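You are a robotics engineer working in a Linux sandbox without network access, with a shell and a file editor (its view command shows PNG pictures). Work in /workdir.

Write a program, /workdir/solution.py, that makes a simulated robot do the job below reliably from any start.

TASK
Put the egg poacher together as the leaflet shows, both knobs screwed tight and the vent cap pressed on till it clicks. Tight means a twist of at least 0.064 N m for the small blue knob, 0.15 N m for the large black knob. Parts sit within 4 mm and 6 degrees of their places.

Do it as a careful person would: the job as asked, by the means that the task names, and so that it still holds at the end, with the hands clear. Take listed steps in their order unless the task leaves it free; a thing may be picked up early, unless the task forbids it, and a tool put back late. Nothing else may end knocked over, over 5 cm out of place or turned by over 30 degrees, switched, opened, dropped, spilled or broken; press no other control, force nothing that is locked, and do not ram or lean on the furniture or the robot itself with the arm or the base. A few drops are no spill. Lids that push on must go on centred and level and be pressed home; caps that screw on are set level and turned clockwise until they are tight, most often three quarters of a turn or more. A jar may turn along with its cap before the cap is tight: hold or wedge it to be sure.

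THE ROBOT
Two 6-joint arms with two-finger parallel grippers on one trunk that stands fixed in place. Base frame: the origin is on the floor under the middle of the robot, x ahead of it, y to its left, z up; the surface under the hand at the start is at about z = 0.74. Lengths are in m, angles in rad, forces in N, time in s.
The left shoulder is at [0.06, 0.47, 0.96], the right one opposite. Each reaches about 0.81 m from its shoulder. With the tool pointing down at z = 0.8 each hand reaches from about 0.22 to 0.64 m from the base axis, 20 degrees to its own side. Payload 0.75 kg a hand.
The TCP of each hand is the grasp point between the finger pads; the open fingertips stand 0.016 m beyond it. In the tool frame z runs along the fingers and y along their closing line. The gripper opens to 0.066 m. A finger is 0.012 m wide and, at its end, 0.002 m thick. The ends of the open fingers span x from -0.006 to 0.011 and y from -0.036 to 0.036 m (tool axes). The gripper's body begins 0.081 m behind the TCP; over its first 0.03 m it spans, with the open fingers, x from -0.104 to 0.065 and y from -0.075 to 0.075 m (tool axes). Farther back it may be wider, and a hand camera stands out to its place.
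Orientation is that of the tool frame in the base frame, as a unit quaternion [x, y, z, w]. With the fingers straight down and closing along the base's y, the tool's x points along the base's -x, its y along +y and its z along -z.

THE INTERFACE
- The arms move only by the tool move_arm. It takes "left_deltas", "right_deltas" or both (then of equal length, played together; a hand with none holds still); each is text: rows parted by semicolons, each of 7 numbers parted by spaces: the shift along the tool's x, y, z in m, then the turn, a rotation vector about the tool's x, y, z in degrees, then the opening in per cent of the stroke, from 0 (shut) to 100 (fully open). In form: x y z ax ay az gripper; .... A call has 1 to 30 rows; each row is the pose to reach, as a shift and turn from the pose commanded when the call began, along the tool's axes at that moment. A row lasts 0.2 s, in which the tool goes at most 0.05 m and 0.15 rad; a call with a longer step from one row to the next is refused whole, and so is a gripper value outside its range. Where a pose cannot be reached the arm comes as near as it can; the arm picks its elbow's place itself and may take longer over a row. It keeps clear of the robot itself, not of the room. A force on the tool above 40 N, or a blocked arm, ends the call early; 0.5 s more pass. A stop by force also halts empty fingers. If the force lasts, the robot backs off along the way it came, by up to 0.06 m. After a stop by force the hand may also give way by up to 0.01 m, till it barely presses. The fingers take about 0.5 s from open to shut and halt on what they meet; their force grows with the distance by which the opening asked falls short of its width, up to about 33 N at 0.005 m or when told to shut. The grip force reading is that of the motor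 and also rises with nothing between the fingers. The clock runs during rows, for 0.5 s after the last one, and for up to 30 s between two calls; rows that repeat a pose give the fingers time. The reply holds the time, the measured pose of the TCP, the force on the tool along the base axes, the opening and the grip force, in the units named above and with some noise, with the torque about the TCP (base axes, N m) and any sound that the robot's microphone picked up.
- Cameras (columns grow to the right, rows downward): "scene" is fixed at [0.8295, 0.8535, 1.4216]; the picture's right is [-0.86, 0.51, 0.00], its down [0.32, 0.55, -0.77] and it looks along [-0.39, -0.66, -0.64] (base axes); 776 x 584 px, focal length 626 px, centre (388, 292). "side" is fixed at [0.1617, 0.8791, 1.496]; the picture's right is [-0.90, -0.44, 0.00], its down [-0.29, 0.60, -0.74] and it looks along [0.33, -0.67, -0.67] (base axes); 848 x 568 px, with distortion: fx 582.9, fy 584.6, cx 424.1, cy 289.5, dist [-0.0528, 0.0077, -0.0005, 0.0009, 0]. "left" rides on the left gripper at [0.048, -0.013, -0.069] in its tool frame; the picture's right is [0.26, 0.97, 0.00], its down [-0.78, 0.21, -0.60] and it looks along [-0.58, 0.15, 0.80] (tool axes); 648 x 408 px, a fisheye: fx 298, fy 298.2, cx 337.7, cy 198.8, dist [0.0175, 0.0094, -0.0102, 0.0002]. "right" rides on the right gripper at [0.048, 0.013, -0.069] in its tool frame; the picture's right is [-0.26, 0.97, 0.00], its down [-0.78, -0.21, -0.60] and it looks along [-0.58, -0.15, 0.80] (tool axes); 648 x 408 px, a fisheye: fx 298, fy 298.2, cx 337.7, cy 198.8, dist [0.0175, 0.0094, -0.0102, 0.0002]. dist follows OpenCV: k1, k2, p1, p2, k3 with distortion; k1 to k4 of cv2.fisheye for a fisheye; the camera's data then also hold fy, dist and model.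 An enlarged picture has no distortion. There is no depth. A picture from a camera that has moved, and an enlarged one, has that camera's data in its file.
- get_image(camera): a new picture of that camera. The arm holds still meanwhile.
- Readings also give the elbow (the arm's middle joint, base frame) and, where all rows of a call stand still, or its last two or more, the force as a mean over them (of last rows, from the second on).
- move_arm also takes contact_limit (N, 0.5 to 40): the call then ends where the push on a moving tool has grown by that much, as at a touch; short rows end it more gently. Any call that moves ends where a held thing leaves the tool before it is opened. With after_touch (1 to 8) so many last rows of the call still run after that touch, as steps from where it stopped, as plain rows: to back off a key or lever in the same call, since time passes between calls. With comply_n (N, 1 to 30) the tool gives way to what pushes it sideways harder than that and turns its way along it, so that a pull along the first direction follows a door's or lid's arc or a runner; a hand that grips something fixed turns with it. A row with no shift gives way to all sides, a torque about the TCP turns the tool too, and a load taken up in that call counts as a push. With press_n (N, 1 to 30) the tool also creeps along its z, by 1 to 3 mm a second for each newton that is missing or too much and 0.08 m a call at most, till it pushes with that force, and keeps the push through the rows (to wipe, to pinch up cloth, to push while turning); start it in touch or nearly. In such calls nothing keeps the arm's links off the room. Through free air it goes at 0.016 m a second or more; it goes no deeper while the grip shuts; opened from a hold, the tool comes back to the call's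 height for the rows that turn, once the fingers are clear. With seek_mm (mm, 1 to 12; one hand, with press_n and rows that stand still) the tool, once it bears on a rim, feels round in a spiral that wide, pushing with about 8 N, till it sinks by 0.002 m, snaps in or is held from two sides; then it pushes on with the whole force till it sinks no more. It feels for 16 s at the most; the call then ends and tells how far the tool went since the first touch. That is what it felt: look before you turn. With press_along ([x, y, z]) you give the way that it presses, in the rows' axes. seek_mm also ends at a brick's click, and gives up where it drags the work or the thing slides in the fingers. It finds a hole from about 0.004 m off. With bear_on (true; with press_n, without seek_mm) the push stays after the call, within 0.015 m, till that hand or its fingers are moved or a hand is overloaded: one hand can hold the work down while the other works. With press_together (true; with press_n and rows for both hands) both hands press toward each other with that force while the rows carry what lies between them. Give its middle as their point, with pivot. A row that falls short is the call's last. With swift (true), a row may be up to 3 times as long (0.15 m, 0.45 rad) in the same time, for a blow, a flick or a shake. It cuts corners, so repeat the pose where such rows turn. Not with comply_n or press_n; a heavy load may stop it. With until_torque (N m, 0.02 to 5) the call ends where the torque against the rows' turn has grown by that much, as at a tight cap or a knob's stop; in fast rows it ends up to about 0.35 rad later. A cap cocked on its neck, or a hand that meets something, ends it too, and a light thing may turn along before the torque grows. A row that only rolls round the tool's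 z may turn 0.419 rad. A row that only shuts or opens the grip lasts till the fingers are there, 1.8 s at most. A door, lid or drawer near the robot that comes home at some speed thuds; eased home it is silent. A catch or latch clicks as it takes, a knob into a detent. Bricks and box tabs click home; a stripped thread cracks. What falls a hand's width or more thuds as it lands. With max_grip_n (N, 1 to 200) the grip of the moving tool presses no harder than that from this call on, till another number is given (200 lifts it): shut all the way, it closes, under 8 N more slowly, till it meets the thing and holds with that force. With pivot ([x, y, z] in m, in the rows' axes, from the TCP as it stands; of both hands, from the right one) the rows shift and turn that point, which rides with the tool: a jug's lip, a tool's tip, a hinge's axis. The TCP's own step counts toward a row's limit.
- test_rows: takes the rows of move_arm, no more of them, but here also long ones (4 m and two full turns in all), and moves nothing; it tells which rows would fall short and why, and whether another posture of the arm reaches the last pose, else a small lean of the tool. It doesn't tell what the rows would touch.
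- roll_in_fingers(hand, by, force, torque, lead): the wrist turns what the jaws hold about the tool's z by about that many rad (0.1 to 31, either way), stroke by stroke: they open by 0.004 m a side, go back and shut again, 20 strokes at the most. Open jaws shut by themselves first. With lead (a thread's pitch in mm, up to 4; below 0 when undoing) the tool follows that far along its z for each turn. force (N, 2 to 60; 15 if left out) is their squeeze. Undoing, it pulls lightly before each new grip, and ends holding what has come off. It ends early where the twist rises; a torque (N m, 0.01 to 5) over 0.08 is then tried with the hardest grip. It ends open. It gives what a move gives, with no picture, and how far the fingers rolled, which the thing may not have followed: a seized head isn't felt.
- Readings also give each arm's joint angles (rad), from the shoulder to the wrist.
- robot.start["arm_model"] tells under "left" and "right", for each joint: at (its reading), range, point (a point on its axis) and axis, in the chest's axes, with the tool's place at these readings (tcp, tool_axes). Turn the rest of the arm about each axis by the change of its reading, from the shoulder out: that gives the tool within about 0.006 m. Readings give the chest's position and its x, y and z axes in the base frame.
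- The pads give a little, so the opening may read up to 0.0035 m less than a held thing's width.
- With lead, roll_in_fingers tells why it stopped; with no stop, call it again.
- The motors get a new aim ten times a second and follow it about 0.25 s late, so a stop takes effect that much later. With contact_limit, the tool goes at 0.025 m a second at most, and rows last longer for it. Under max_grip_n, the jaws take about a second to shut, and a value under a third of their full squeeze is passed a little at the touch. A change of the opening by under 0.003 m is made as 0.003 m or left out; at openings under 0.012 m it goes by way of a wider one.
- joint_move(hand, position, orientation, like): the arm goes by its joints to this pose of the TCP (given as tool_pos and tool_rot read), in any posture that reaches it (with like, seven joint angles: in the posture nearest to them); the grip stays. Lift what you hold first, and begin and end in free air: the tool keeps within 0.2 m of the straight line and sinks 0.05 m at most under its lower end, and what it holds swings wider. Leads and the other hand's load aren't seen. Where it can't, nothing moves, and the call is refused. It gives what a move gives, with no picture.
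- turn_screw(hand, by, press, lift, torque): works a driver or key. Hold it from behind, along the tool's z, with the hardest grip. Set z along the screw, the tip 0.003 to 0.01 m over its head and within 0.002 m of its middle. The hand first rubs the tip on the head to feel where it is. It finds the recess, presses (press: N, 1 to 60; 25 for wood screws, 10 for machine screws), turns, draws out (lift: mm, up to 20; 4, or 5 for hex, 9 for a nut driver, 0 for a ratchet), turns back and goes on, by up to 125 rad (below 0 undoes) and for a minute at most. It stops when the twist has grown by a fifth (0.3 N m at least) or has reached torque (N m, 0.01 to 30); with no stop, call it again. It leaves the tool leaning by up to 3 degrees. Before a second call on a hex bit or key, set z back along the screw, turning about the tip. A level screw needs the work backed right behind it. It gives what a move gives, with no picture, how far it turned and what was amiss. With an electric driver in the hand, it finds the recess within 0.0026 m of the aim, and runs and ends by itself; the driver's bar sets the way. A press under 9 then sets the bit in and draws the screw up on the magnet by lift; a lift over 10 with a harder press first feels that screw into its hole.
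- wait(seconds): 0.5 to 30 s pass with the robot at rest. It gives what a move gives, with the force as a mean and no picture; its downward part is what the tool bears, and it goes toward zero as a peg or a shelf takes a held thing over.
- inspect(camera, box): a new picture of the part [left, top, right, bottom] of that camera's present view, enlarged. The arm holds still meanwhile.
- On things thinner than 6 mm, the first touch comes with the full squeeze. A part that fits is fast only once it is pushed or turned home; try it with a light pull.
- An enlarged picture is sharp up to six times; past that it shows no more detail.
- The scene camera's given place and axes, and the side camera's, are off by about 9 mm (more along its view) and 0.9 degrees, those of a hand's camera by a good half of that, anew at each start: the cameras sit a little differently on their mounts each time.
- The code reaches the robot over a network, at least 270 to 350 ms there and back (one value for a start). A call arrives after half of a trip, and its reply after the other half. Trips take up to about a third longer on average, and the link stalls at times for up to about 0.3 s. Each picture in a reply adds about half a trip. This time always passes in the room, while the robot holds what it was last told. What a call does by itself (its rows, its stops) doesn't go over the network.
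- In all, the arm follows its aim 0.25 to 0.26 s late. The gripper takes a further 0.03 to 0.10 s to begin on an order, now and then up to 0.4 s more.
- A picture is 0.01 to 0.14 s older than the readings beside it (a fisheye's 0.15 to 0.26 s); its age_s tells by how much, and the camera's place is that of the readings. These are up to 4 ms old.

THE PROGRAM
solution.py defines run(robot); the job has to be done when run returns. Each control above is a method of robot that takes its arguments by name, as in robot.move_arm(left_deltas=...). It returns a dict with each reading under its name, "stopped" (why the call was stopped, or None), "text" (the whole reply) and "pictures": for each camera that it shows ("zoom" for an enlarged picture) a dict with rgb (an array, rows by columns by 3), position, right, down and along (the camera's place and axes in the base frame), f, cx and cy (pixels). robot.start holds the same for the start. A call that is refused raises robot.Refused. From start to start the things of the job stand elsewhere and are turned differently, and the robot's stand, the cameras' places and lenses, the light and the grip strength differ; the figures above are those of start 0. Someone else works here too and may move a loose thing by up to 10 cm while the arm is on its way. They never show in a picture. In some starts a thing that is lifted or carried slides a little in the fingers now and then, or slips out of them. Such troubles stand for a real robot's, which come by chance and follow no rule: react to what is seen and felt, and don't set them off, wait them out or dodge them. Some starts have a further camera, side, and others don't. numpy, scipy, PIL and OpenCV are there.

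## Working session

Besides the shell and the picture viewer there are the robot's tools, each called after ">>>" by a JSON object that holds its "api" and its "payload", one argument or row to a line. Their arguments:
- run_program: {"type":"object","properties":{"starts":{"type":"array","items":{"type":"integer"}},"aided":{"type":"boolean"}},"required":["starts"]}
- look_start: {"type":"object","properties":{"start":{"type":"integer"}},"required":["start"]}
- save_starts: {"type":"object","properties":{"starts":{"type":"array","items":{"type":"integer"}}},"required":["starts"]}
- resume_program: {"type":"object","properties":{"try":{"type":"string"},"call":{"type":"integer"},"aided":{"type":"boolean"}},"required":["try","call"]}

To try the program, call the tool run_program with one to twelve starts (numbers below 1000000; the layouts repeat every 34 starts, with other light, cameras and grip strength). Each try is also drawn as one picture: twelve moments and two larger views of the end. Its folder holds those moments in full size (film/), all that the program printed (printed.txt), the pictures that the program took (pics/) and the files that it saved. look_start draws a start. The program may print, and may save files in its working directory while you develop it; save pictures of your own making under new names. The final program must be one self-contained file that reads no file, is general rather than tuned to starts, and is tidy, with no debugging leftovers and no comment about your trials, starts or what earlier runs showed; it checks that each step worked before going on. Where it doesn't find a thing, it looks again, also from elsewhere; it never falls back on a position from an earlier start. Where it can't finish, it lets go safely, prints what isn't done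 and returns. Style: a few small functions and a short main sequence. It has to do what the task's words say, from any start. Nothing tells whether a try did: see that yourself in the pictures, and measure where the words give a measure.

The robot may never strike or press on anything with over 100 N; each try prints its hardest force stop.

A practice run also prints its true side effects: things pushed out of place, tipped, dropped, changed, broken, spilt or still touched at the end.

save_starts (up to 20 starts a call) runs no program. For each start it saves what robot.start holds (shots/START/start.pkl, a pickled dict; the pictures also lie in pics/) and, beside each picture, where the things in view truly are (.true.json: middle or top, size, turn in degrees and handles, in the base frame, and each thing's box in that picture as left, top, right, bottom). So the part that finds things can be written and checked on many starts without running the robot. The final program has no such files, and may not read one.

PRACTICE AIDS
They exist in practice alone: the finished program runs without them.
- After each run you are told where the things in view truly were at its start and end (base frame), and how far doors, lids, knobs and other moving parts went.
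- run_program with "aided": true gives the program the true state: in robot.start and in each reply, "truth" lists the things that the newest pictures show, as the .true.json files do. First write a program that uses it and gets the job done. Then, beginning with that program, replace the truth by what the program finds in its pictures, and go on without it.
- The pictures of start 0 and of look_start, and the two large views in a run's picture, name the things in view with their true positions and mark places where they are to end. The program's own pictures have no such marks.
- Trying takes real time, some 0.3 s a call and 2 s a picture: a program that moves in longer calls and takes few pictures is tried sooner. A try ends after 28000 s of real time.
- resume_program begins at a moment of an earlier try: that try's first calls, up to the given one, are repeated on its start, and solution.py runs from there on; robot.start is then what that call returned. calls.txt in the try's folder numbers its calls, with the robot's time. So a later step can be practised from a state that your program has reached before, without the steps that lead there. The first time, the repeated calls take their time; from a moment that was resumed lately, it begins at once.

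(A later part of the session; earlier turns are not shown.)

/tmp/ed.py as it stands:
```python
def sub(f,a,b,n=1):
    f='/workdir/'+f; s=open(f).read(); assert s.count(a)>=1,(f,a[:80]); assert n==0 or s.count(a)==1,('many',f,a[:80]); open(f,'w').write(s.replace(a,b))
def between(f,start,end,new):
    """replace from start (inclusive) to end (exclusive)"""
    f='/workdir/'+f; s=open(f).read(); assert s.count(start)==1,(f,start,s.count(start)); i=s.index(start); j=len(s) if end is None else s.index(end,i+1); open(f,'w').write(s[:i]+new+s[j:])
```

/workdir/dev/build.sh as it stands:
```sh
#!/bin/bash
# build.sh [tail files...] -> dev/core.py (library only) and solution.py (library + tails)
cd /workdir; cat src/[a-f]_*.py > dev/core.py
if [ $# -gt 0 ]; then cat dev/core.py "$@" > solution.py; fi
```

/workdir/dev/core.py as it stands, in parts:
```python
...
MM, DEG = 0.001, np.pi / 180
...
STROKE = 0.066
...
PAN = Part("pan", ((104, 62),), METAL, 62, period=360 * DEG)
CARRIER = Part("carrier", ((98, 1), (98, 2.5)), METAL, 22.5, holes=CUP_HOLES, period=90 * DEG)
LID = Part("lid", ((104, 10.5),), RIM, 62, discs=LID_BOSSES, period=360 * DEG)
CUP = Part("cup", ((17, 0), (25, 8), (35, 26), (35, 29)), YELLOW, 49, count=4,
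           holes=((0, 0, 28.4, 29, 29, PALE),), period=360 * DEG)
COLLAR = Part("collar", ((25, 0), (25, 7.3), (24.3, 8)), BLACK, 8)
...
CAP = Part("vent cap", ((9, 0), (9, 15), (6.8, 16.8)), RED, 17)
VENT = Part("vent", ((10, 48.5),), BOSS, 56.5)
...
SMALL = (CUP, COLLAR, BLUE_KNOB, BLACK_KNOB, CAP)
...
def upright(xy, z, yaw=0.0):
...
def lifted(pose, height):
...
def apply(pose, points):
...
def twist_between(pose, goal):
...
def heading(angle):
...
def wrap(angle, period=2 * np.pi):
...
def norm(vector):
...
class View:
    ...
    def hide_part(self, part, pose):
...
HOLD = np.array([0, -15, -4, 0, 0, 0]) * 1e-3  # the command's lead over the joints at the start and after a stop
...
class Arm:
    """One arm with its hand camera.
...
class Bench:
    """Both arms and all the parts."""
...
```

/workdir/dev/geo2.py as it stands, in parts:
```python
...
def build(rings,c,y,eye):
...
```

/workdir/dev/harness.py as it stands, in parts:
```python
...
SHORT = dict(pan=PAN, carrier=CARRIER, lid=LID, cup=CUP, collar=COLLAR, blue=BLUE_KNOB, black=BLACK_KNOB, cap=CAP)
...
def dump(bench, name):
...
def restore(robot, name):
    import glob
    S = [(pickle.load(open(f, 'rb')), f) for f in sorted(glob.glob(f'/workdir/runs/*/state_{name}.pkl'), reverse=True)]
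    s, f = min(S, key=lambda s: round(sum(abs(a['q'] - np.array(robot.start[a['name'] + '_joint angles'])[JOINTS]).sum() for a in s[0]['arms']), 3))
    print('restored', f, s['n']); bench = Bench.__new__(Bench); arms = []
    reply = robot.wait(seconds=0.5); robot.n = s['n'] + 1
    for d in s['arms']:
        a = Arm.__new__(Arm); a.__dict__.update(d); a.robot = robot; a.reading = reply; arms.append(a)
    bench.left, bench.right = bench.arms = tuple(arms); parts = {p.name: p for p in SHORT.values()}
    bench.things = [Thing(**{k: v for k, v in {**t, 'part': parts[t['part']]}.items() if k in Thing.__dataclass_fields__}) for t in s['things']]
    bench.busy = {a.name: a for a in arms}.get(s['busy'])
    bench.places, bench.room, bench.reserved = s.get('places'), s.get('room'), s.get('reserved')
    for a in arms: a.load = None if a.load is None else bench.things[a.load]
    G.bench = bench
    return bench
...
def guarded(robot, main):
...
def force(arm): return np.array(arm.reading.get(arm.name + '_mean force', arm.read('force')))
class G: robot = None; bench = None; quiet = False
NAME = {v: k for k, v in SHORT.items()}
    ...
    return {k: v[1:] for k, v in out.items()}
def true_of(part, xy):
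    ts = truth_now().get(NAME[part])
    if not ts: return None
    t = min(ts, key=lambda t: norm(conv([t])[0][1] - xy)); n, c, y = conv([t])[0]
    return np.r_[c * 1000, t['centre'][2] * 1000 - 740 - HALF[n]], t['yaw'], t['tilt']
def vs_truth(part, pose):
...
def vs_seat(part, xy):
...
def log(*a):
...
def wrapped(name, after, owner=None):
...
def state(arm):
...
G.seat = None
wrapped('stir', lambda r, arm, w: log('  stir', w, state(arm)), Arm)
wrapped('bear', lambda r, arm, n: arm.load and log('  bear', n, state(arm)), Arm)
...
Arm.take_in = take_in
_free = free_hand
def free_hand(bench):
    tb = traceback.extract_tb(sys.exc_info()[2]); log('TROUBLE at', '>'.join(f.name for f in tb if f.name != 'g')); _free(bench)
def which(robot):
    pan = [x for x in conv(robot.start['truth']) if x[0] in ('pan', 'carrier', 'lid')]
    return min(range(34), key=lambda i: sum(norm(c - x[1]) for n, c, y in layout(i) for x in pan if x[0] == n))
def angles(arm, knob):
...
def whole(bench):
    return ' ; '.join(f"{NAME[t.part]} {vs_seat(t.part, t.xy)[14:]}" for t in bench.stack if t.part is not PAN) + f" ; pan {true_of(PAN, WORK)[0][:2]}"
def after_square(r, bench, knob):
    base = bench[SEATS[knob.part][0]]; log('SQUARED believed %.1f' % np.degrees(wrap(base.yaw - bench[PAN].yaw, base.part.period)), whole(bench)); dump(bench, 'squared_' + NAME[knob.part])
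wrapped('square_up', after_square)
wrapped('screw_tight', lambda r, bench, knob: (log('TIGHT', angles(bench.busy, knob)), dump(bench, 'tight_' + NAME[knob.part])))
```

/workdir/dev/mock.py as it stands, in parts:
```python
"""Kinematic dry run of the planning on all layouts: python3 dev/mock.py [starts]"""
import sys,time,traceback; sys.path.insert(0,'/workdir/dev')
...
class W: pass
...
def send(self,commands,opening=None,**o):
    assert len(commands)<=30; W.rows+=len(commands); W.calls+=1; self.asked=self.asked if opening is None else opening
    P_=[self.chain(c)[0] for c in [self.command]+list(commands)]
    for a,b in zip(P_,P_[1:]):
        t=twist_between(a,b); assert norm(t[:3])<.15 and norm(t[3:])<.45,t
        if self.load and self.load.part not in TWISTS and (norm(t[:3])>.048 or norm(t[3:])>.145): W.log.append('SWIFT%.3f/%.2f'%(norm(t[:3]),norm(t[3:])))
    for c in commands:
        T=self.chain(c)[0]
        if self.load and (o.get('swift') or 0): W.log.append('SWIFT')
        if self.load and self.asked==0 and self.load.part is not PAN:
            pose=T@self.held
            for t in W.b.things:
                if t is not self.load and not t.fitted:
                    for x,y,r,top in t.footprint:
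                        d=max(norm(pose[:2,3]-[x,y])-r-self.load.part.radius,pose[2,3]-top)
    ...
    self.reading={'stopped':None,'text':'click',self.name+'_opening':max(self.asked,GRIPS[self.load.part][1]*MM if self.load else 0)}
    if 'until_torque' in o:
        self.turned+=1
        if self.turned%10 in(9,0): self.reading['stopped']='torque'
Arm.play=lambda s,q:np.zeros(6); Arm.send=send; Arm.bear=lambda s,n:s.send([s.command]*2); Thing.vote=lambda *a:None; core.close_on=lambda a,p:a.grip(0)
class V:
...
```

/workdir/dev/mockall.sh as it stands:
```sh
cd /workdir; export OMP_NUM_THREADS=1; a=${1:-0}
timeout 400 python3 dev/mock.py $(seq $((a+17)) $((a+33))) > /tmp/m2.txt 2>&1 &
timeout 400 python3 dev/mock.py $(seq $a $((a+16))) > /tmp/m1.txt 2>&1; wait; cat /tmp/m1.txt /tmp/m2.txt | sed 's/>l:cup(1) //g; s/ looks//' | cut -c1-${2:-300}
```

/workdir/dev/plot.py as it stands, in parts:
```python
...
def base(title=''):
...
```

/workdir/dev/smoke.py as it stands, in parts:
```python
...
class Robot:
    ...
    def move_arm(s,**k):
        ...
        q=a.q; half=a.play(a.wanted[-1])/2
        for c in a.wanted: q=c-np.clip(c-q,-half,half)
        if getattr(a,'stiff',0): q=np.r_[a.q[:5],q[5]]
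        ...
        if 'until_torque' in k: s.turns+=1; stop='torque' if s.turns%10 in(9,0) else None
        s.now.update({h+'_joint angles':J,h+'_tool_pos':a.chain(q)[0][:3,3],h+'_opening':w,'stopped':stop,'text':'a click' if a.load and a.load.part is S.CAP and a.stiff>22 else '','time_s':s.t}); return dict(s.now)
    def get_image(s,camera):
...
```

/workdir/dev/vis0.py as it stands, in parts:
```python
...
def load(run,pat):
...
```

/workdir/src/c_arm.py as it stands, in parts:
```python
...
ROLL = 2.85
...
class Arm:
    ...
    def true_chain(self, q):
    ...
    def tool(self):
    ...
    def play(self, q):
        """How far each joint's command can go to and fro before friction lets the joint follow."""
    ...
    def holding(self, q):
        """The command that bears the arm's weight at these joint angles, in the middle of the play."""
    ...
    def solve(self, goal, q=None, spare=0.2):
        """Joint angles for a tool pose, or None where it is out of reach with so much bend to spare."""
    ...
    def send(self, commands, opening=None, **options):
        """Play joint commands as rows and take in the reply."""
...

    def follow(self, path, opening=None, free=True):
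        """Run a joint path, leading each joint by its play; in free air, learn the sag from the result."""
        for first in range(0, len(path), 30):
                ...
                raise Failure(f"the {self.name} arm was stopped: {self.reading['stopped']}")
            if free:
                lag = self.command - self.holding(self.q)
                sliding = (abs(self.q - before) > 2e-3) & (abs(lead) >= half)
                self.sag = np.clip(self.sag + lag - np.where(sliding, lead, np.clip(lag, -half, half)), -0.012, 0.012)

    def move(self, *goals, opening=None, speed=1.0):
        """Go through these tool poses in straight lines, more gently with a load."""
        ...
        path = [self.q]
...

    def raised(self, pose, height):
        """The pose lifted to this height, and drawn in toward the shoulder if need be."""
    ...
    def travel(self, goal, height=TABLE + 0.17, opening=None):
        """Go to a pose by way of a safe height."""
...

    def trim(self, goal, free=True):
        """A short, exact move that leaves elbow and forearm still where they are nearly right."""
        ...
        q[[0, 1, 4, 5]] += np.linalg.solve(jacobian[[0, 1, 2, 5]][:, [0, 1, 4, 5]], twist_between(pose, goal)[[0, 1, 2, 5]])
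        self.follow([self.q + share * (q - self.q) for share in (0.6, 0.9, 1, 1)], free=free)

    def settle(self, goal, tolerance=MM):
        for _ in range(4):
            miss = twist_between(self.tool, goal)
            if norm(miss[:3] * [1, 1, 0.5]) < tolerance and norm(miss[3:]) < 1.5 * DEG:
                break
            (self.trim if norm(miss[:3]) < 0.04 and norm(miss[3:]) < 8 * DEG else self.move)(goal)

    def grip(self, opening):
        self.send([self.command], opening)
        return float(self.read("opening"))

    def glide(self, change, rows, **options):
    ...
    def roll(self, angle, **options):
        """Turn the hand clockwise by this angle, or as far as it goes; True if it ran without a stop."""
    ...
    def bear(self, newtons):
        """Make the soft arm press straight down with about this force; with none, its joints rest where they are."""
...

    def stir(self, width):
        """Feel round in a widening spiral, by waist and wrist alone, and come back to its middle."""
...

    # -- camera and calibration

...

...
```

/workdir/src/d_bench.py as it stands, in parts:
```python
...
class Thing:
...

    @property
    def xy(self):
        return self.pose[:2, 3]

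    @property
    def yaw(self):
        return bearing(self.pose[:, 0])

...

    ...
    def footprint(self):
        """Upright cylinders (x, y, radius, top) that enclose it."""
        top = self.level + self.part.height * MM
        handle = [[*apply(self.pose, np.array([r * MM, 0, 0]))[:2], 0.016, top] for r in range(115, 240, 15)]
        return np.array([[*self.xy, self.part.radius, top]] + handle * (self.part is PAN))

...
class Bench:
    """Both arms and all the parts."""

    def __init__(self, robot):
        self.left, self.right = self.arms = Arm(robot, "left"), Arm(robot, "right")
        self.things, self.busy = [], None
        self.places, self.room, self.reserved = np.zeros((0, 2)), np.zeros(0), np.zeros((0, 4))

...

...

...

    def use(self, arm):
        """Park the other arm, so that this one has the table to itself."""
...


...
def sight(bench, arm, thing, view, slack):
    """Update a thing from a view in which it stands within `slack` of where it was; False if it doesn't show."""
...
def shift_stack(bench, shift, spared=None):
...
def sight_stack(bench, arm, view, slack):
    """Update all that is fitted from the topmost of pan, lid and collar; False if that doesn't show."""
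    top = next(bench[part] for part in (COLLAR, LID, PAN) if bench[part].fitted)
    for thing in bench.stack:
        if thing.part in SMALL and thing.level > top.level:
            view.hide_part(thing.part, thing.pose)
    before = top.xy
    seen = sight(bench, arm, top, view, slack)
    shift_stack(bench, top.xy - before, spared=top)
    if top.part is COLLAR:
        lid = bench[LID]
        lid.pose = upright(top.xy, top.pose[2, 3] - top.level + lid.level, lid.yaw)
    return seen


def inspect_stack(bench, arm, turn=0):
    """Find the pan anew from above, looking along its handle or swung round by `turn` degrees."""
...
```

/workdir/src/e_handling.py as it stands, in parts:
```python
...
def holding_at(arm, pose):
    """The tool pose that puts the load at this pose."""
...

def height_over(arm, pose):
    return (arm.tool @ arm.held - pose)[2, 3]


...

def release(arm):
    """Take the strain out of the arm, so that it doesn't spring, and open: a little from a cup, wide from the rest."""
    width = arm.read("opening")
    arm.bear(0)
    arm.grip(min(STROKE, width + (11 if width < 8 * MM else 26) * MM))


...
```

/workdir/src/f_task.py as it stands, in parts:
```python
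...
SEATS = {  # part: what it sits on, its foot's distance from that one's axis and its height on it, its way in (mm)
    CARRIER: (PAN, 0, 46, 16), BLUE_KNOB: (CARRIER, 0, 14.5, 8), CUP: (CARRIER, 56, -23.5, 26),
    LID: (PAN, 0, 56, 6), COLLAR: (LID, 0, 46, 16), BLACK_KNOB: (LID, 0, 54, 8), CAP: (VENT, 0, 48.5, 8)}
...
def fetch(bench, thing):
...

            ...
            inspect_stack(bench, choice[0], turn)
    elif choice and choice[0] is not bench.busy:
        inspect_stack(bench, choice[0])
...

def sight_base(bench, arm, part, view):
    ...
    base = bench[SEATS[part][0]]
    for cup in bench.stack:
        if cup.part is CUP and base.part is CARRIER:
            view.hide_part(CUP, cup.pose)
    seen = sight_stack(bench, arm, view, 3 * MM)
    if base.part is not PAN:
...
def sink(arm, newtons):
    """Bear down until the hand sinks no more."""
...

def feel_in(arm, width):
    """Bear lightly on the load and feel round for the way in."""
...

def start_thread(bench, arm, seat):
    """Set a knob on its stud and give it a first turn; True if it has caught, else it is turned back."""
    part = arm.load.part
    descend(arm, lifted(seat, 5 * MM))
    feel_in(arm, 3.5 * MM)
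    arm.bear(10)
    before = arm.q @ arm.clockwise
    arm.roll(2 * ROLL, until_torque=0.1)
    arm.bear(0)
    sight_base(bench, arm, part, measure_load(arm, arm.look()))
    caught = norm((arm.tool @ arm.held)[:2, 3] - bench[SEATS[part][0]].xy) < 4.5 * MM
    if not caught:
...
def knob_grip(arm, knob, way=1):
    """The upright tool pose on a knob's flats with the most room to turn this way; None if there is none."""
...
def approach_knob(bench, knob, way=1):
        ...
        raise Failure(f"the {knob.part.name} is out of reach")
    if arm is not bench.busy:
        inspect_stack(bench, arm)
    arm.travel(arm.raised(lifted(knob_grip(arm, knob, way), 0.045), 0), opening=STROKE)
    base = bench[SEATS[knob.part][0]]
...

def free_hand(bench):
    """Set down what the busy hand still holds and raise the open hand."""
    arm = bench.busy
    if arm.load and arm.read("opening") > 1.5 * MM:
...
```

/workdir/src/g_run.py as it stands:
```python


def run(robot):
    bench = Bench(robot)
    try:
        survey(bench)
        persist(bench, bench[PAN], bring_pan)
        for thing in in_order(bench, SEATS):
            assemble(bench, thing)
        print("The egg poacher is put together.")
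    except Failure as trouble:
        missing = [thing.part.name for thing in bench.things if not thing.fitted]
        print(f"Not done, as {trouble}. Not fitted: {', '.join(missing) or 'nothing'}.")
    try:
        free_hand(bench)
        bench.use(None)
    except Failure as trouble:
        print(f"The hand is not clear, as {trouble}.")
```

```bash
cd /workdir; for p in cup carrier lid collar; do echo $p; grep -h -A14 "OFFERED $p" runs/019_*/log.txt | grep "descended" | sed 's/.*bel \[\(.*\)\] TRUE off seat \[\(.*\)\] tilt \([0-9]*\).*/\1 \2 \3/' | awk '{printf "%s/%s ", $3, $6}'; echo; done
python3 - <<'E'
import sys; sys.path.insert(0,'/tmp')
from ed import *
f='src/d_bench.py'
sub(f,'''    @property
    def aloft(self):''','''    @property
    def top(self):
        return self.level + self.part.height * MM

    @property
    def aloft(self):''')
sub(f,'''        top = self.level + self.part.height * MM
        handle = [[*apply(self.pose, np.array([r * MM, 0, 0]))[:2], 0.016, top] for r in range(115, 240, 15)]
        return np.array([[*self.xy, self.part.radius, top]] + handle * (self.part is PAN))''','''        handle = [[*apply(self.pose, np.array([r * MM, 0, 0]))[:2], 0.016, self.top] for r in range(115, 240, 15)]
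        return np.array([[*self.xy, self.part.radius, self.top]] + handle * (self.part is PAN))''')
sub(f,'''    top = next(bench[part] for part in (COLLAR, LID, PAN) if bench[part].fitted)
    for thing in bench.stack:
        if thing.part in SMALL and thing.level > top.level:
            view.hide_part(thing.part, thing.pose)
    before = top.xy
    seen = sight(bench, arm, top, view, slack)
    shift_stack(bench, top.xy - before, spared=top)
    if top.part is COLLAR:
        lid = bench[LID]
        lid.pose = upright(top.xy, top.pose[2, 3] - top.level + lid.level, lid.yaw)
    return seen
''','''    mark = next(bench[part] for part in (COLLAR, LID, PAN) if bench[part].fitted)
    for thing in bench.stack:
        if thing.part in SMALL and thing.top > mark.top:
            view.hide_part(thing.part, thing.pose)
    before, lid = mark.xy, bench[LID]
    if not sight(bench, arm, mark, view, slack):
        return False
    shift_stack(bench, mark.xy - before, spared=mark)
    if mark.part is COLLAR:
        lid.pose = upright(mark.xy, mark.pose[2, 3] - mark.level + lid.level, lid.yaw)
    bench.witness = arm
    return True
''')
sub(f,'''    """Both arms and all the parts."""''','''    """Both arms and all the parts. `busy` is the arm over the table, `witness` the one that last saw the pan."""''')
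sub(f,'self.things, self.busy = [], None','self.things, self.busy, self.witness = [], None, None')
f='src/f_task.py'
sub(f,'''    for cup in bench.stack:
        if cup.part is CUP and base.part is CARRIER:
            view.hide_part(CUP, cup.pose)
''','')
sub(f,'elif choice and choice[0] is not bench.busy:','elif choice and choice[0] is not bench.witness:')
sub(f,'''    if arm is not bench.busy:
        inspect_stack(bench, arm)''','''    if arm is not bench.witness:
        inspect_stack(bench, arm)''')
sub(f,'    arm.travel(arm.raised(lifted(knob_grip(arm, knob, way), 0.045), 0), opening=STROKE)','    bench.use(arm).travel(arm.raised(lifted(knob_grip(arm, knob, way), 0.045), 0), opening=STROKE)')
sub(f,'''                free_hand(bench)
                inspect_stack''','''                free_hand(bench)
                bench.witness = None
                inspect_stack''')
E
```

```text
cup
0.4/1.2 0.6/1.2 28.2/29.2 1.1/1.2 -0.4/1.2 -0.2/1.2 1./1.2 1.5/0.2 0./1.2 0.8/1.2 2./2.2 1.2/1.2 0.4/1.2 0.3/1.2 1.7/1.2 1.9/1.2 
carrier
-0.3/-0.2 0.9/0.8 17.4/16.8 0.4/-0.2 
lid
1.2/3. 1.6/4. 1.5/3. -0.7/1. 9.8/12. -1./0. 
collar
10./8. 1.7/1. 0.4/0. 2.2/2. 9.5/8. 
```

```bash
cd /workdir; for s in 21 0 10 2; do echo == $s; grep -A12 "OFFERED lid" runs/019_start$s/log.txt | grep -v "sight\|check" | cut -c1-130 | head -8; done; grep "DONE" runs/019_start21/log.txt | cut -c1-250
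```

```text
== 21
[103] OFFERED lid believed [-0.7 -0.5  9.1] TRUE off seat [ 0.  -1.4 12. ] tilt 0 yaw 1
[104]   descended bel [1.7 4.2 9.8] TRUE off seat [ 2.   2.6 12. ] tilt 1 yaw 2 F [ 4.  8. -5.] op 13.5
[105]   bear 4 bel [2.1 3.2 4.9] TRUE off seat [3.  1.6 7. ] tilt 1 yaw 2 F [ -7. -14.  -3.] op 13.5
[106]   bear 4 bel [2.7 4.4 3.4] TRUE off seat [3.  3.6 6. ] tilt 1 yaw 2 F [-4. -8. -0.] op 13.5
[107]   stir 0.004 bel [4.1 4.9 0.5] TRUE off seat [2.  1.6 3. ] tilt 2 yaw 1 F [ -7. -11.  -3.] op 13.5
[108]   bear 4 bel [4.1 5.1 0.4] TRUE off seat [2.  1.6 3. ] tilt 2 yaw 1 F [ -8. -14.   1.] op 13.5
[109]   bear 0 bel [5.6 6.9 2.3] TRUE off seat [3.  2.6 4. ] tilt 2 yaw 1 F [-3. -6. -4.] op 13.5
[110]   released bel [6.5 6.8 2.4] TRUE off seat [2.  2.6 3. ] tilt 2 yaw 1 F [ 1.  2. -2.] op 39.5
== 0
[65] OFFERED lid believed [ 0.2 -0.7  8. ] TRUE off seat [ 1.3  0.6 10. ] tilt 2 yaw 3
[67]   descended bel [1.4 1.1 1.2] TRUE off seat [1.3 1.6 3. ] tilt 2 yaw 3 F [ 0. -1.  3.] op 13.4
[68]   bear 4 bel [1.3 1.  0.9] TRUE off seat [1.3 1.6 3. ] tilt 1 yaw 3 F [-2. -3.  6.] op 13.4
[69]   stir 0.004 bel [ 1.2  2.  -1.9] TRUE off seat [ 0.  -0.4  0. ] tilt 0 yaw -23 F [-4. -6.  0.] op 13.3
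[70]   bear 4 bel [ 1.   2.1 -2. ] TRUE off seat [-1.  -0.4  0. ] tilt 0 yaw -23 F [-1. -2.  5.] op 13.3
[71]   bear 0 bel [0.9 4.5 1.8] TRUE off seat [0.  1.6 4. ] tilt 0 yaw -23 F [ -5. -11.  -6.] op 13.3
[72]   released bel [1.9 5.6 4.7] TRUE off seat [ 2.  -0.4  0. ] tilt 0 yaw -22 F [-2. -5. -2.] op 39.3
[75] INSTALLED lid TRUE off seat [ 2.  -0.4  0. ] tilt 0 yaw -22 t 144
== 10
[93] OFFERED lid believed [0.4 0.3 8.9] TRUE off seat [ 0.  -1.5 12. ] tilt 1 yaw 3
[95]   descended bel [ 0.1 -0.9  1.6] TRUE off seat [-1.  -2.5  4. ] tilt 1 yaw 3 F [ -5. -13.  -2.] op 13.5
[96]   bear 4 bel [ 0.3  0.1 -0.4] TRUE off seat [ 0.2 -1.5  2. ] tilt 1 yaw 2 F [ 0.  0. -2.] op 13.5
[97]   bear 4 bel [-1.  -1.5 -2.3] TRUE off seat [ 0.2 -1.5  0. ] tilt 0 yaw 1 F [ -4. -10.  -1.] op 13.5
[98]   bear 4 bel [-0.7 -1.3 -2.6] TRUE off seat [ 0.2 -1.5  0. ] tilt 0 yaw 1 F [ 3. 10.  8.] op 13.5
[99]   stir 0.004 bel [-0.9 -1.4 -2.5] TRUE off seat [-0.3 -0.4  0. ] tilt 0 yaw -1 F [ -7. -15.   1.] op 13.5
[100]   bear 4 bel [-0.2 -1.8 -2.6] TRUE off seat [ 1.7 -0.4  0. ] tilt 0 yaw 0 F [-4. -8.  1.] op 13.5
[101]   bear 0 bel [ 0.3 -1.2 -0.2] TRUE off seat [ 1.7 -0.4  2. ] tilt 0 yaw 0 F [-3. -9. -5.] op 13.5
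== 2
[84] OFFERED lid believed [ 0.3 -0.3 10. ] TRUE off seat [-1.3 -1.2 11. ] tilt 1 yaw 1
[87]   descended bel [ 0.4 -0.8 -0.7] TRUE off seat [-1.3 -2.2  1. ] tilt 0 yaw 1 F [ -5. -11.  -3.] op 13.5
[88]   bear 4 bel [ 0.  -0.8 -1.1] TRUE off seat [-1.3 -2.2  0. ] tilt 0 yaw 1 F [-1. -4.  3.] op 13.5
[89]   stir 0.004 bel [-0.7 -3.3 -1.3] TRUE off seat [-0.8 -1.1  0. ] tilt 0 yaw 1 F [ -7. -12.   2.] op 13.5
[90]   bear 4 bel [-0.8 -3.7 -1.3] TRUE off seat [-0.8 -1.1  0. ] tilt 0 yaw 1 F [-2. -2.  5.] op 13.5
[91]   bear 0 bel [-1.4 -4.3 -1.2] TRUE off seat [-0.2 -1.   0. ] tilt 0 yaw -9 F [ 6. 14.  2.] op 13.5
[92]   released bel [-0.8 -4.6 -0.8] TRUE off seat [0.8 1.  0. ] tilt 0 yaw -9 F [4. 8. 0.] op 39.6
[95] INSTALLED lid TRUE off seat [0.8 1.  0. ] tilt 0 yaw -9 t 173
[283] DONE collar [ 0. -1.  0.] tilt 0 ; lid [-0.7 -0.4  0. ] tilt 0 yaw -9 ; pan [315.7  30.4]
```

```bash
cd /workdir; python3 - <<'E'
import sys; sys.path.insert(0,'/tmp')
from ed import *
f='src/c_arm.py'
between(f,'    def stir(self, width):','    # -- camera and calibration','''    def stir(self, middle, width):
        """Feel round in a widening spiral about this shift, by waist and wrist alone, and end in its middle."""
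        spiral = heading(np.linspace(0, 7 * np.pi, 30))[:, :2] * np.r_[0, np.linspace(0.4, 1, 27), 0.3, 0][:, None] * width
        changes = np.zeros((30, 6))
        changes[:, [0, 4]] = np.linalg.solve(self.true_chain(self.q)[1][:2, [0, 4]], (middle + spiral).T).T
        self.send(self.command + changes + np.sign(np.diff(changes, axis=0, prepend=0)) * self.play(self.q) / 2)

''')
f='src/e_handling.py'
between(f,'def height_over','def release','''def off(arm, pose):
    """How far the load is from this pose."""
    return (arm.tool @ arm.held - pose)[:3, 3]


def descend(arm, pose):
    """Lower the load in short steps until it is at this pose or rests on something."""
    height = off(arm, pose)[2]
    while height > -2 * MM and off(arm, pose)[2] < height + 5.5 * MM:
        height = max(height - 4 * MM, -2.5 * MM)
        arm.trim(holding_at(arm, lifted(pose, height)), free=False)


''')
sub(f,'''    arm.bear(0)
    arm.grip(min''','''    arm.bear(2)
    arm.grip(min''')
f='src/f_task.py'
between(f,'def feel_in','def start_thread','''def feel_in(arm, seat, width):
    """Bear lightly on the load and feel round its seat for the way in."""
    sink(arm, 4)
    arm.stir(-off(arm, seat)[:2], width)
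    sink(arm, 4)


def lower(bench, arm, seat):
    """Lower the load into its seat, feeling round where it catches or might; True if it is down."""
    part = arm.load.part
    descend(arm, seat)
    for attempt, width in enumerate([3.5] if part is CAP else [4, 6, 8]):
        unsure = part in (LID, CAP) and not attempt
        if unsure or off(arm, seat)[2] > (0 if part is LID and attempt < 2 else 3 * MM):
            feel_in(arm, seat, width * MM)
    return off(arm, seat)[2] < 3.3 * MM or "snap" in arm.heard


''')
sub(f,'feel_in(arm, 3.5 * MM)','feel_in(arm, seat, 3.5 * MM)')
sub(f,'descend(arm, lifted(seat, 5 * MM))','descend(arm, lifted(seat, 6 * MM))')
sub(f,'''    arm.roll(2 * ROLL, until_torque=0.1)
    arm.bear(0)
''','''    arm.roll(2 * ROLL, until_torque=0.1)
    arm.bear(2)
''')
sub(f,'''    caught = norm((arm.tool @ arm.held)[:2, 3] - bench[SEATS[part][0]].xy) < 4.5 * MM''','''    caught = norm(off(arm, bench[SEATS[part][0]].pose)[:2]) < 4.5 * MM''')

f='dev/harness.py'
sub(f,"parts = {p.name: p for p in SHORT.values()}","parts = {p.name: p for p in (*SHORT.values(), VENT)}")
sub(f,"bench.busy = {a.name: a for a in arms}.get(s['busy'])","bench.busy = {a.name: a for a in arms}.get(s['busy']); bench.witness = None")
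sub(f,"def true_of(part, xy):\n","""NAME[VENT] = 'vent'
def true_of(part, xy):
    if part is VENT:
        t = true_of(LID, xy); return t and (t[0] + 56 * heading(np.radians(t[1])), t[1], t[2])
""")
sub(f,"wrapped('stir', lambda r, arm, w: log('  stir', w, state(arm)), Arm)","wrapped('stir', lambda r, arm, m, w: log('  stir', w, state(arm)), Arm)")
sub(f,"for t in bench.stack if t.part is not PAN)","for t in bench.stack if t.part not in (PAN, VENT))")
between(f,'def after_square',None,'''def after_square(r, bench, knob):
    log('FASTENED', whole(bench)); dump(bench, 'fastened_' + NAME[knob.part])
wrapped('fasten', after_square)
def after_skew(r, bench, knob):
    b, p = (true_of(x, knob.xy) for x in (SEATS[knob.part][0], PAN))
    log('SKEW believed %.1f true %.0f' % (np.degrees(r), np.degrees(wrap((b[1] - p[1]) * DEG, SEATS[knob.part][0].period))), 'pan', vs_truth(PAN, bench[PAN].pose), 'votes %.2f %.2f' % (np.max(bench[PAN].votes), np.max(bench[SEATS[knob.part][0]].votes)))
wrapped('skew', after_skew)
wrapped('start_thread', lambda r, bench, arm, seat: log('CAUGHT' if r else 'MISSED', off(arm, bench[SEATS[arm.load.part][0]].pose)[:2] * 1000, state(arm)))
wrapped('lower', lambda r, bench, arm, seat: log('DOWN' if r else 'MISSED', state(arm)))
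wrapped('sink', lambda r, arm, n: arm.load or log('  pressed', n, 'F', force(arm).round(), vs_seat(CAP, arm.tool[:2, 3]), 'tip', (apply(arm.tool, np.array([3.5, 0, 15.8]) * MM) - G.bench[CAP].pose[:3, 3]) * 1000))
wrapped('press_home', lambda r, bench, cap: log('PRESSED', vs_seat(CAP, cap.xy)))
wrapped('screw_tight', lambda r, bench, knob: (log('TIGHT', angles(bench.busy, knob)), dump(bench, 'tight_' + NAME[knob.part])))
wrapped('survey', lambda r, bench: (dump(bench, 'survey'), [log('  ', t.part.name, vs_truth(t.part, t.pose)) for t in bench.things]))
wrapped('bring_pan', lambda r, bench, pan: dump(bench, 'dragged'))
_init = Bench.__init__
def bench_init(self, robot): _init(self, robot); G.bench = self
Bench.__init__ = bench_init
def print(*a, **k):
    import builtins; builtins.print(*a, **k)
    if 'file' not in k and 'flush' not in k and G.robot:
        tb = traceback.extract_tb(sys.exc_info()[2]); log('SAID', *a, '@', '>'.join(f.name for f in tb if f.name != 'g'))
''')
between(f,'_free = free_hand','def which','')
E
cat > dev/x9.py <<'E'
_run = run
def main(robot):
    _run(robot)
    if robot.start.get('truth'): log('END', 't %.0f' % G.bench.left.reading['time_s'], whole(G.bench))
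def run(robot): guarded(robot, main)
E
sed -i "s/'text':'a click' if a.load and a.load.part is S.CAP and a.stiff>22 else ''/'text':'','heard':'snap' if a.stiff>22 else ''/" dev/smoke.py
bash dev/build.sh src/g_run.py dev/harness.py dev/x9.py; export OMP_NUM_THREADS=1; python3 dev/smoke.py 1 2>&1 | tail -20; tail -5 /tmp/smoke/log.txt | cut -c1-200
```

```text
Trying again, as the cup doesn't go in.
Trying again, as the cup doesn't go in.
Trying again, as the cup doesn't go in.
Trying again, as the cup doesn't go in.
Trying again, as the cup doesn't go in.
Not done, as the cup could not be handled. Not fitted: cup, lid, collar, black knob, vent cap.
smoke ended, robot time 1629, cpu 23
[865]  load l cup open 4.0 m 0.80/0.80/0.80 s 1.00 change [0. 0. 0. 0. 0. 0.] err [104.8 -42.9  30.4] yaw 156
[870]   descended bel [241.6 514.5 -20. ] TRUE off seat [101.2 -53.3  23.2] tilt 0 yaw -164 F [-0.  0. -1.] op 4.0
[871]   bear 2 bel [241.6 514.5 -20. ] TRUE off seat [101.2 -53.3  23.2] tilt 0 yaw -164 F [-0.  0. -1.] op 4.0
[872]   released bel [241.6 514.5 -20. ] TRUE off seat [101.2 -53.3  23.2] tilt 0 yaw -164 F [-0.  0. -1.] op 15.0
[875] END t 1629 carrier [ 13.7 273.8 -46.2] tilt 0 yaw -41 ; cup [101.2 -53.3  23.2] tilt 0 yaw -164 ; cup [101.2 -53.3  23.2] tilt 0 yaw -164 ; cup [101.2 -53.3  23.2] tilt 0 yaw -164 ; blue [-250. 
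```

```bash
cd /workdir; grep -B8 -m1 MISSED /tmp/smoke/log.txt | cut -c1-130; grep -A3 "OFFERED cup" /tmp/smoke/log.txt | cut -c1-90 | head -24
```

```text
[407]   stir 0.004 bel [ 0.9 -1.7 34.9] TRUE off seat [101.2 -53.3  23.2] tilt 0 yaw -164 F [-0.  0. -1.] op 4.0
[408]   bear 4 bel [ 0.9 -1.7 34.9] TRUE off seat [101.2 -53.3  23.2] tilt 0 yaw -164 F [-0.  0. -1.] op 4.0
[409]   bear 4 bel [ 0.9 -1.7 34.9] TRUE off seat [101.2 -53.3  23.2] tilt 0 yaw -164 F [-0.  0. -1.] op 4.0
[410]   stir 0.006 bel [ 0.9 -1.7 34.9] TRUE off seat [101.2 -53.3  23.2] tilt 0 yaw -164 F [-0.  0. -1.] op 4.0
[411]   bear 4 bel [ 0.9 -1.7 34.9] TRUE off seat [101.2 -53.3  23.2] tilt 0 yaw -164 F [-0.  0. -1.] op 4.0
[412]   bear 4 bel [ 0.9 -1.7 34.9] TRUE off seat [101.2 -53.3  23.2] tilt 0 yaw -164 F [-0.  0. -1.] op 4.0
[413]   stir 0.008 bel [ 0.9 -1.7 34.9] TRUE off seat [101.2 -53.3  23.2] tilt 0 yaw -164 F [-0.  0. -1.] op 4.0
[414]   bear 4 bel [ 0.9 -1.7 34.9] TRUE off seat [101.2 -53.3  23.2] tilt 0 yaw -164 F [-0.  0. -1.] op 4.0
[414] MISSED bel [ 0.9 -1.7 34.9] TRUE off seat [101.2 -53.3  23.2] tilt 0 yaw -164 F [-0.  0. -1.] op 4.0
[258] OFFERED cup believed [ 0.4 -0.5 32.4] TRUE off seat [101.2 -53.3  23.2] tilt 0 yaw -
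[267]   descended bel [ 0.2 -0.3 -0.3] TRUE off seat [101.2 -53.3  23.2] tilt 0 yaw -164 F
[267] DOWN bel [ 0.2 -0.3 -0.3] TRUE off seat [101.2 -53.3  23.2] tilt 0 yaw -164 F [-0.  
[268]   bear 2 bel [ 0.2 -0.3 -0.3] TRUE off seat [101.2 -53.3  23.2] tilt 0 yaw -164 F [-
--
[298] OFFERED cup believed [ 0.9 -1.1 35.3] TRUE off seat [101.2 -53.3  23.2] tilt 0 yaw -
[308]   descended bel [ 1.2 -1.4  2.8] TRUE off seat [101.2 -53.3  23.2] tilt 0 yaw -164 F
[308] DOWN bel [ 1.2 -1.4  2.8] TRUE off seat [101.2 -53.3  23.2] tilt 0 yaw -164 F [-0.  
[309]   bear 2 bel [ 1.2 -1.4  2.8] TRUE off seat [101.2 -53.3  23.2] tilt 0 yaw -164 F [-
--
[338] OFFERED cup believed [ 0.3 -1.  34.3] TRUE off seat [101.2 -53.3  23.2] tilt 0 yaw -
[348]   descended bel [ 0.4 -1.6  1.7] TRUE off seat [101.2 -53.3  23.2] tilt 0 yaw -164 F
[348] DOWN bel [ 0.4 -1.6  1.7] TRUE off seat [101.2 -53.3  23.2] tilt 0 yaw -164 F [-0.  
[349]   bear 2 bel [ 0.4 -1.6  1.7] TRUE off seat [101.2 -53.3  23.2] tilt 0 yaw -164 F [-
--
[403] OFFERED cup believed [ 0.8 -1.5 35.9] TRUE off seat [101.2 -53.3  23.2] tilt 0 yaw -
[405]   descended bel [ 0.9 -1.7 34.9] TRUE off seat [101.2 -53.3  23.2] tilt 0 yaw -164 F
[406]   bear 4 bel [ 0.9 -1.7 34.9] TRUE off seat [101.2 -53.3  23.2] tilt 0 yaw -164 F [-
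[407]   stir 0.004 bel [ 0.9 -1.7 34.9] TRUE off seat [101.2 -53.3  23.2] tilt 0 yaw -164 
--
[425] OFFERED cup believed [ 0.8 -1.5 35.9] TRUE off seat [101.2 -53.3  23.2] tilt 0 yaw -
[427]   descended bel [ 0.9 -1.7 34.9] TRUE off seat [101.2 -53.3  23.2] tilt 0 yaw -164 F
[428]   bear 4 bel [ 0.9 -1.7 34.9] TRUE off seat [101.2 -53.3  23.2] tilt 0 yaw -164 F [-
[429]   stir 0.004 bel [ 0.9 -1.7 34.9] TRUE off seat [101.2 -53.3  23.2] tilt 0 yaw -164 
```

```bash
cd /workdir; python3 - <<'E'
import sys; sys.path.insert(0,'/tmp')
from ed import *
f='src/c_arm.py'
sub(f,'''    def follow(self, path, opening=None, free=True):
        """Run a joint path, leading each joint by its play; in free air, learn the sag from the result."""''','''    def follow(self, path, opening=None, learn=0.03):
        """Run a joint path, leading each joint by its play; correct the sag by up to `learn` from the result."""''')
between(f,'            if free:\n','    def move(self','''            lag = self.command - self.holding(self.q)
            sliding = (abs(self.q - before) > 2e-3) & (abs(lead) >= half)
            self.sag = self.sag + np.clip(lag - np.where(sliding, lead, np.clip(lag, -half, half)), -learn, learn)

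''')
sub(f,'def trim(self, goal, free=True):','def trim(self, goal, learn=0.005):')
sub(f,'(0.6, 0.9, 1, 1)], free=free)','(0.6, 0.9, 1, 1)], learn=learn)')
between(f,'    def settle(self','    def grip(self','''    def settle(self, goal, tolerance=MM):
        """Trim until the tool is there. If it doesn't get there, what holds it back is not taken for sag."""
        sag = self.sag
        for _ in range(4):
            miss = twist_between(self.tool, goal)
            if norm(miss[:3] * [1, 1, 0.5]) < tolerance and norm(miss[3:]) < 1.5 * DEG:
                return
            (self.trim if norm(miss[:3]) < 0.04 and norm(miss[3:]) < 8 * DEG else self.move)(goal)
        self.sag = (sag + self.sag) / 2

''')
sub('src/e_handling.py','free=False','learn=0')
sub('src/f_task.py','free=False','learn=0',0)
sub('dev/smoke.py','for c in a.wanted: q=c-np.clip(c-q,-half,half)','for c in a.wanted: c=2*c-a.holding(c)+a.sag+.003; q=c-np.clip(c-q,-half,half)')
E
bash dev/build.sh src/g_run.py dev/harness.py dev/x9.py; export OMP_NUM_THREADS=1; python3 dev/smoke.py 1 2>&1 | tail -20; tail -12 /tmp/smoke/log.txt | cut -c1-120; grep -c . /tmp/smoke/log.txt
```

```text
The egg poacher is put together.
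smoke ended, robot time 914, cpu 18
[500] INSTALLED vent cap TRUE off seat [  77.5 -192.7  -49. ] tilt 0 t 887
[500] checkpoint cap12
[502]  sight r vent cap slack 3 True m 0.80 s 1.00 err [-212.3  394.8  105. ] 
[504]  sight r vent cap slack 3 True m 0.80 s 1.00 err [-212.3  394.8  105. ] 
[508]   pressed 5 F [-0.  0. -1.] TRUE off seat [  77.5 -192.7  -49. ] tilt 0 tip [-0.  -0.1 17. ]
[509]   pressed 10 F [-0.  0. -1.] TRUE off seat [  77.5 -192.7  -49. ] tilt 0 tip [-0.  -0.1 17. ]
[510]   pressed 15 F [-0.  0. -1.] TRUE off seat [  77.5 -192.7  -49. ] tilt 0 tip [-0.  -0.1 17. ]
[511]   pressed 20 F [-0.  0. -1.] TRUE off seat [  77.5 -192.7  -49. ] tilt 0 tip [-0.  -0.1 17. ]
[512]   pressed 25 F [-0.  0. -1.] TRUE off seat [  77.5 -192.7  -49. ] tilt 0 tip [-0.  -0.1 17. ]
[514] PRESSED TRUE off seat [  77.5 -192.7  -49. ] tilt 0
[514] SAID The egg poacher is put together. @ 
[518] END t 536 carrier [ 13.7 273.8 -46.2] tilt 0 yaw -41 ; cup [101.2 -53.3  23.2] tilt 0 yaw -164 ; cup [101.2 -53.3 
303
```

```bash
cd /workdir; python3 - <<'E'
import sys; sys.path.insert(0,'/tmp')
from ed import *
f='dev/mock.py'
sub(f,"Arm.play=lambda s,q:np.zeros(6);","Arm.holding=lambda s,q:q; Arm.play=lambda s,q:np.zeros(6);")
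sub(f,"    if 'until_torque' in o:","    if self.asked==0 and not self.load and W.b.things[-1].part is VENT: self.heard='snap'\n    if 'until_torque' in o:")
E
bash dev/build.sh; timeout 550 bash dev/mockall.sh 0 230
```

```text
0 | >l:cup(8/0) r:cap(36)10cm | 835s 89 cpu 10 clear 26 carrier vs cup
1 l:blue(0)4cm | >l:cup(8/1) l:rim(12)13cm | 856s 94 cpu 10 clear 31 collar vs vent cap
2 l:blue(0)15cm l:carrier(0)3cm | >l:cup(28/12) r:cap(32)14cm | 889s 99 cpu 10 clear 37 carrier vs cup
3 l:blue(0)11cm | >l:cup(20/10) >r:cap(12/12) | 829s 89 cpu 10 clear 30 carrier vs cup
4 l:blue(0)15cm l:carrier(0)4cm | >l:cup(8/6) >l:cup(16/2) | 861s 94 cpu 10 clear 46 carrier vs blue knob
5 l:carrier(0)6cm | l:rim(12)13cm >l:cup(28/19) >r:cap(20/19) | 860s 94 cpu 10 clear 22 carrier vs cup
6 l:blue(0)20cm | >l:cup(8/5) | 838s 89 cpu 10 clear 45 blue knob vs carrier
7 l:carrier(0)3cm | >l:cup(32/11) | 837s 89 cpu 9 clear 23 carrier vs blue knob
8 l:blue(0)22cm | l:rim(12)7cm >l:cup(20/9) | 867s 94 cpu 10 clear 48 carrier vs blue knob
9 | >l:cup(8/0) >l:cup(32/13) r:black(4)7cm | 828s 89 cpu 10 clear 35 carrier vs cup
10 | l:blue(12)8cm r:rim(16)16cm >r:cup(0/0) >r:lid(12/12) | 846s 95 cpu 10 clear 48 carrier vs cup
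11 | >l:cup(20/11) >l:cup(28/12) | 807s 84 cpu 9 clear 15 carrier vs cup
12 | >r:blue(0/0) >l:cup(20/10) >r:cap(8/8) | 824s 86 cpu 11 clear 40 collar vs black knob
13 | >r:blue(0/0) >l:cup(24/12) r:collar(32)15cm >r:cap(12/12) | 857s 91 cpu 11 clear 26 cup vs cup
14 l:carrier(0)9cm | l:blue(8)7cm >l:cup(8/1) | 860s 94 cpu 10 clear 24 carrier vs cup
15 r:collar(0)5cm l:carrier(0)6cm | l:blue(20)10cm >l:cup(16/5) >r:collar(4/4) | 900s 99 cpu 11 clear 19 carrier vs pan
16 l:blue(0)8cm | l:rim(40)22cm r:cap(28)13cm | 883s 99 cpu 10 clear 23 carrier vs cup
17 | l:blue(4)2cm >l:cup(20/3) >l:cup(28/13) r:black(20)11cm | 853s 94 cpu 10 clear 23 carrier vs blue knob
18 l:blue(0)10cm | >l:cup(16/8) | 848s 89 cpu 10 clear 25 carrier vs cup
19 l:blue(0)13cm | l:rim(11)6cm | 855s 94 cpu 10 clear 26 collar vs black knob
20 | l:rim(32)18cm | 828s 89 cpu 10 clear 51 black knob vs vent cap
21 l:cup(0)8cm l:carrier(16)12cm | l:rim(24)18cm >r:cup(32/16) r:black(28)13cm | 921s 105 cpu 11 clear 20 carrier vs blue knob
22 | l:rim(36)20cm | 824s 89 cpu 10 clear 29 carrier vs cup
23 l:cup(0)25cm l:cup(0)7cm l:carrier(16)8cm | >l:carrier(4/3) >r:blue(0/0) >l:cup(16/15) r:black(20)11cm | 940s 106 cpu 12 clear 19 carrier vs cup
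24 | l:rim(12)9cm >l:cup(24/12) | 834s 89 cpu 9 clear 29 carrier vs blue knob
25 l:blue(0)14cm l:carrier(0)3cm | >l:cup(24/22) >l:cup(8/3) | 851s 94 cpu 10 clear 42 cup vs cup
26 r:blue(0)3cm l:cup(0)11cm l:carrier(0)4cm | >r:blue(0/0) l:rim(12)13cm l:rim(40)22cm >r:cap(12/11) | 965s 111 cpu 13 clear 12 carrier vs cup
27 l:cup(0)18cm l:carrier(0)4cm | >r:blue(0/0) l:cup(32)21cm r:black(36)12cm >r:cap(12/12) | 935s 106 cpu 12 clear 36 carrier vs cup
28 l:blue(0)22cm | | 842s 89 cpu 9 clear 48 carrier vs blue knob
29 l:carrier(0)6cm | >r:blue(0/0) l:rim(12)10cm >l:cup(8/1) l:cup(28)18cm | 900s 101 cpu 11 clear 48 carrier vs blue knob
30 r:blue(0)7cm l:carrier(0)7cm | >r:blue(0/0) >l:cup(8/2) l:rim(36)21cm r:black(4)5cm >r:cap(20/19) | 930s 106 cpu 12 clear 46 blue knob vs collar
31 l:blue(0)9cm | >l:cup(20/3) l:rim(36)21cm r:black(4)5cm | 878s 99 cpu 11 clear 40 carrier vs cup
32 r:lid(0)11cm | >l:cup(8/2) >r:collar(4/2) | 849s 89 cpu 10 clear 33 carrier vs blue knob
33 | >l:cup(20/10) | 802s 84 cpu 9 clear 32 carrier vs cup
```

```bash
cd /workdir; bash dev/build.sh src/g_run.py dev/harness.py dev/x9.py; export OMP_NUM_THREADS=1; python3 dev/smoke.py 23 2>&1 | tail -3
```

```text
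The egg poacher is put together.
smoke ended, robot time 1004, cpu 19
```

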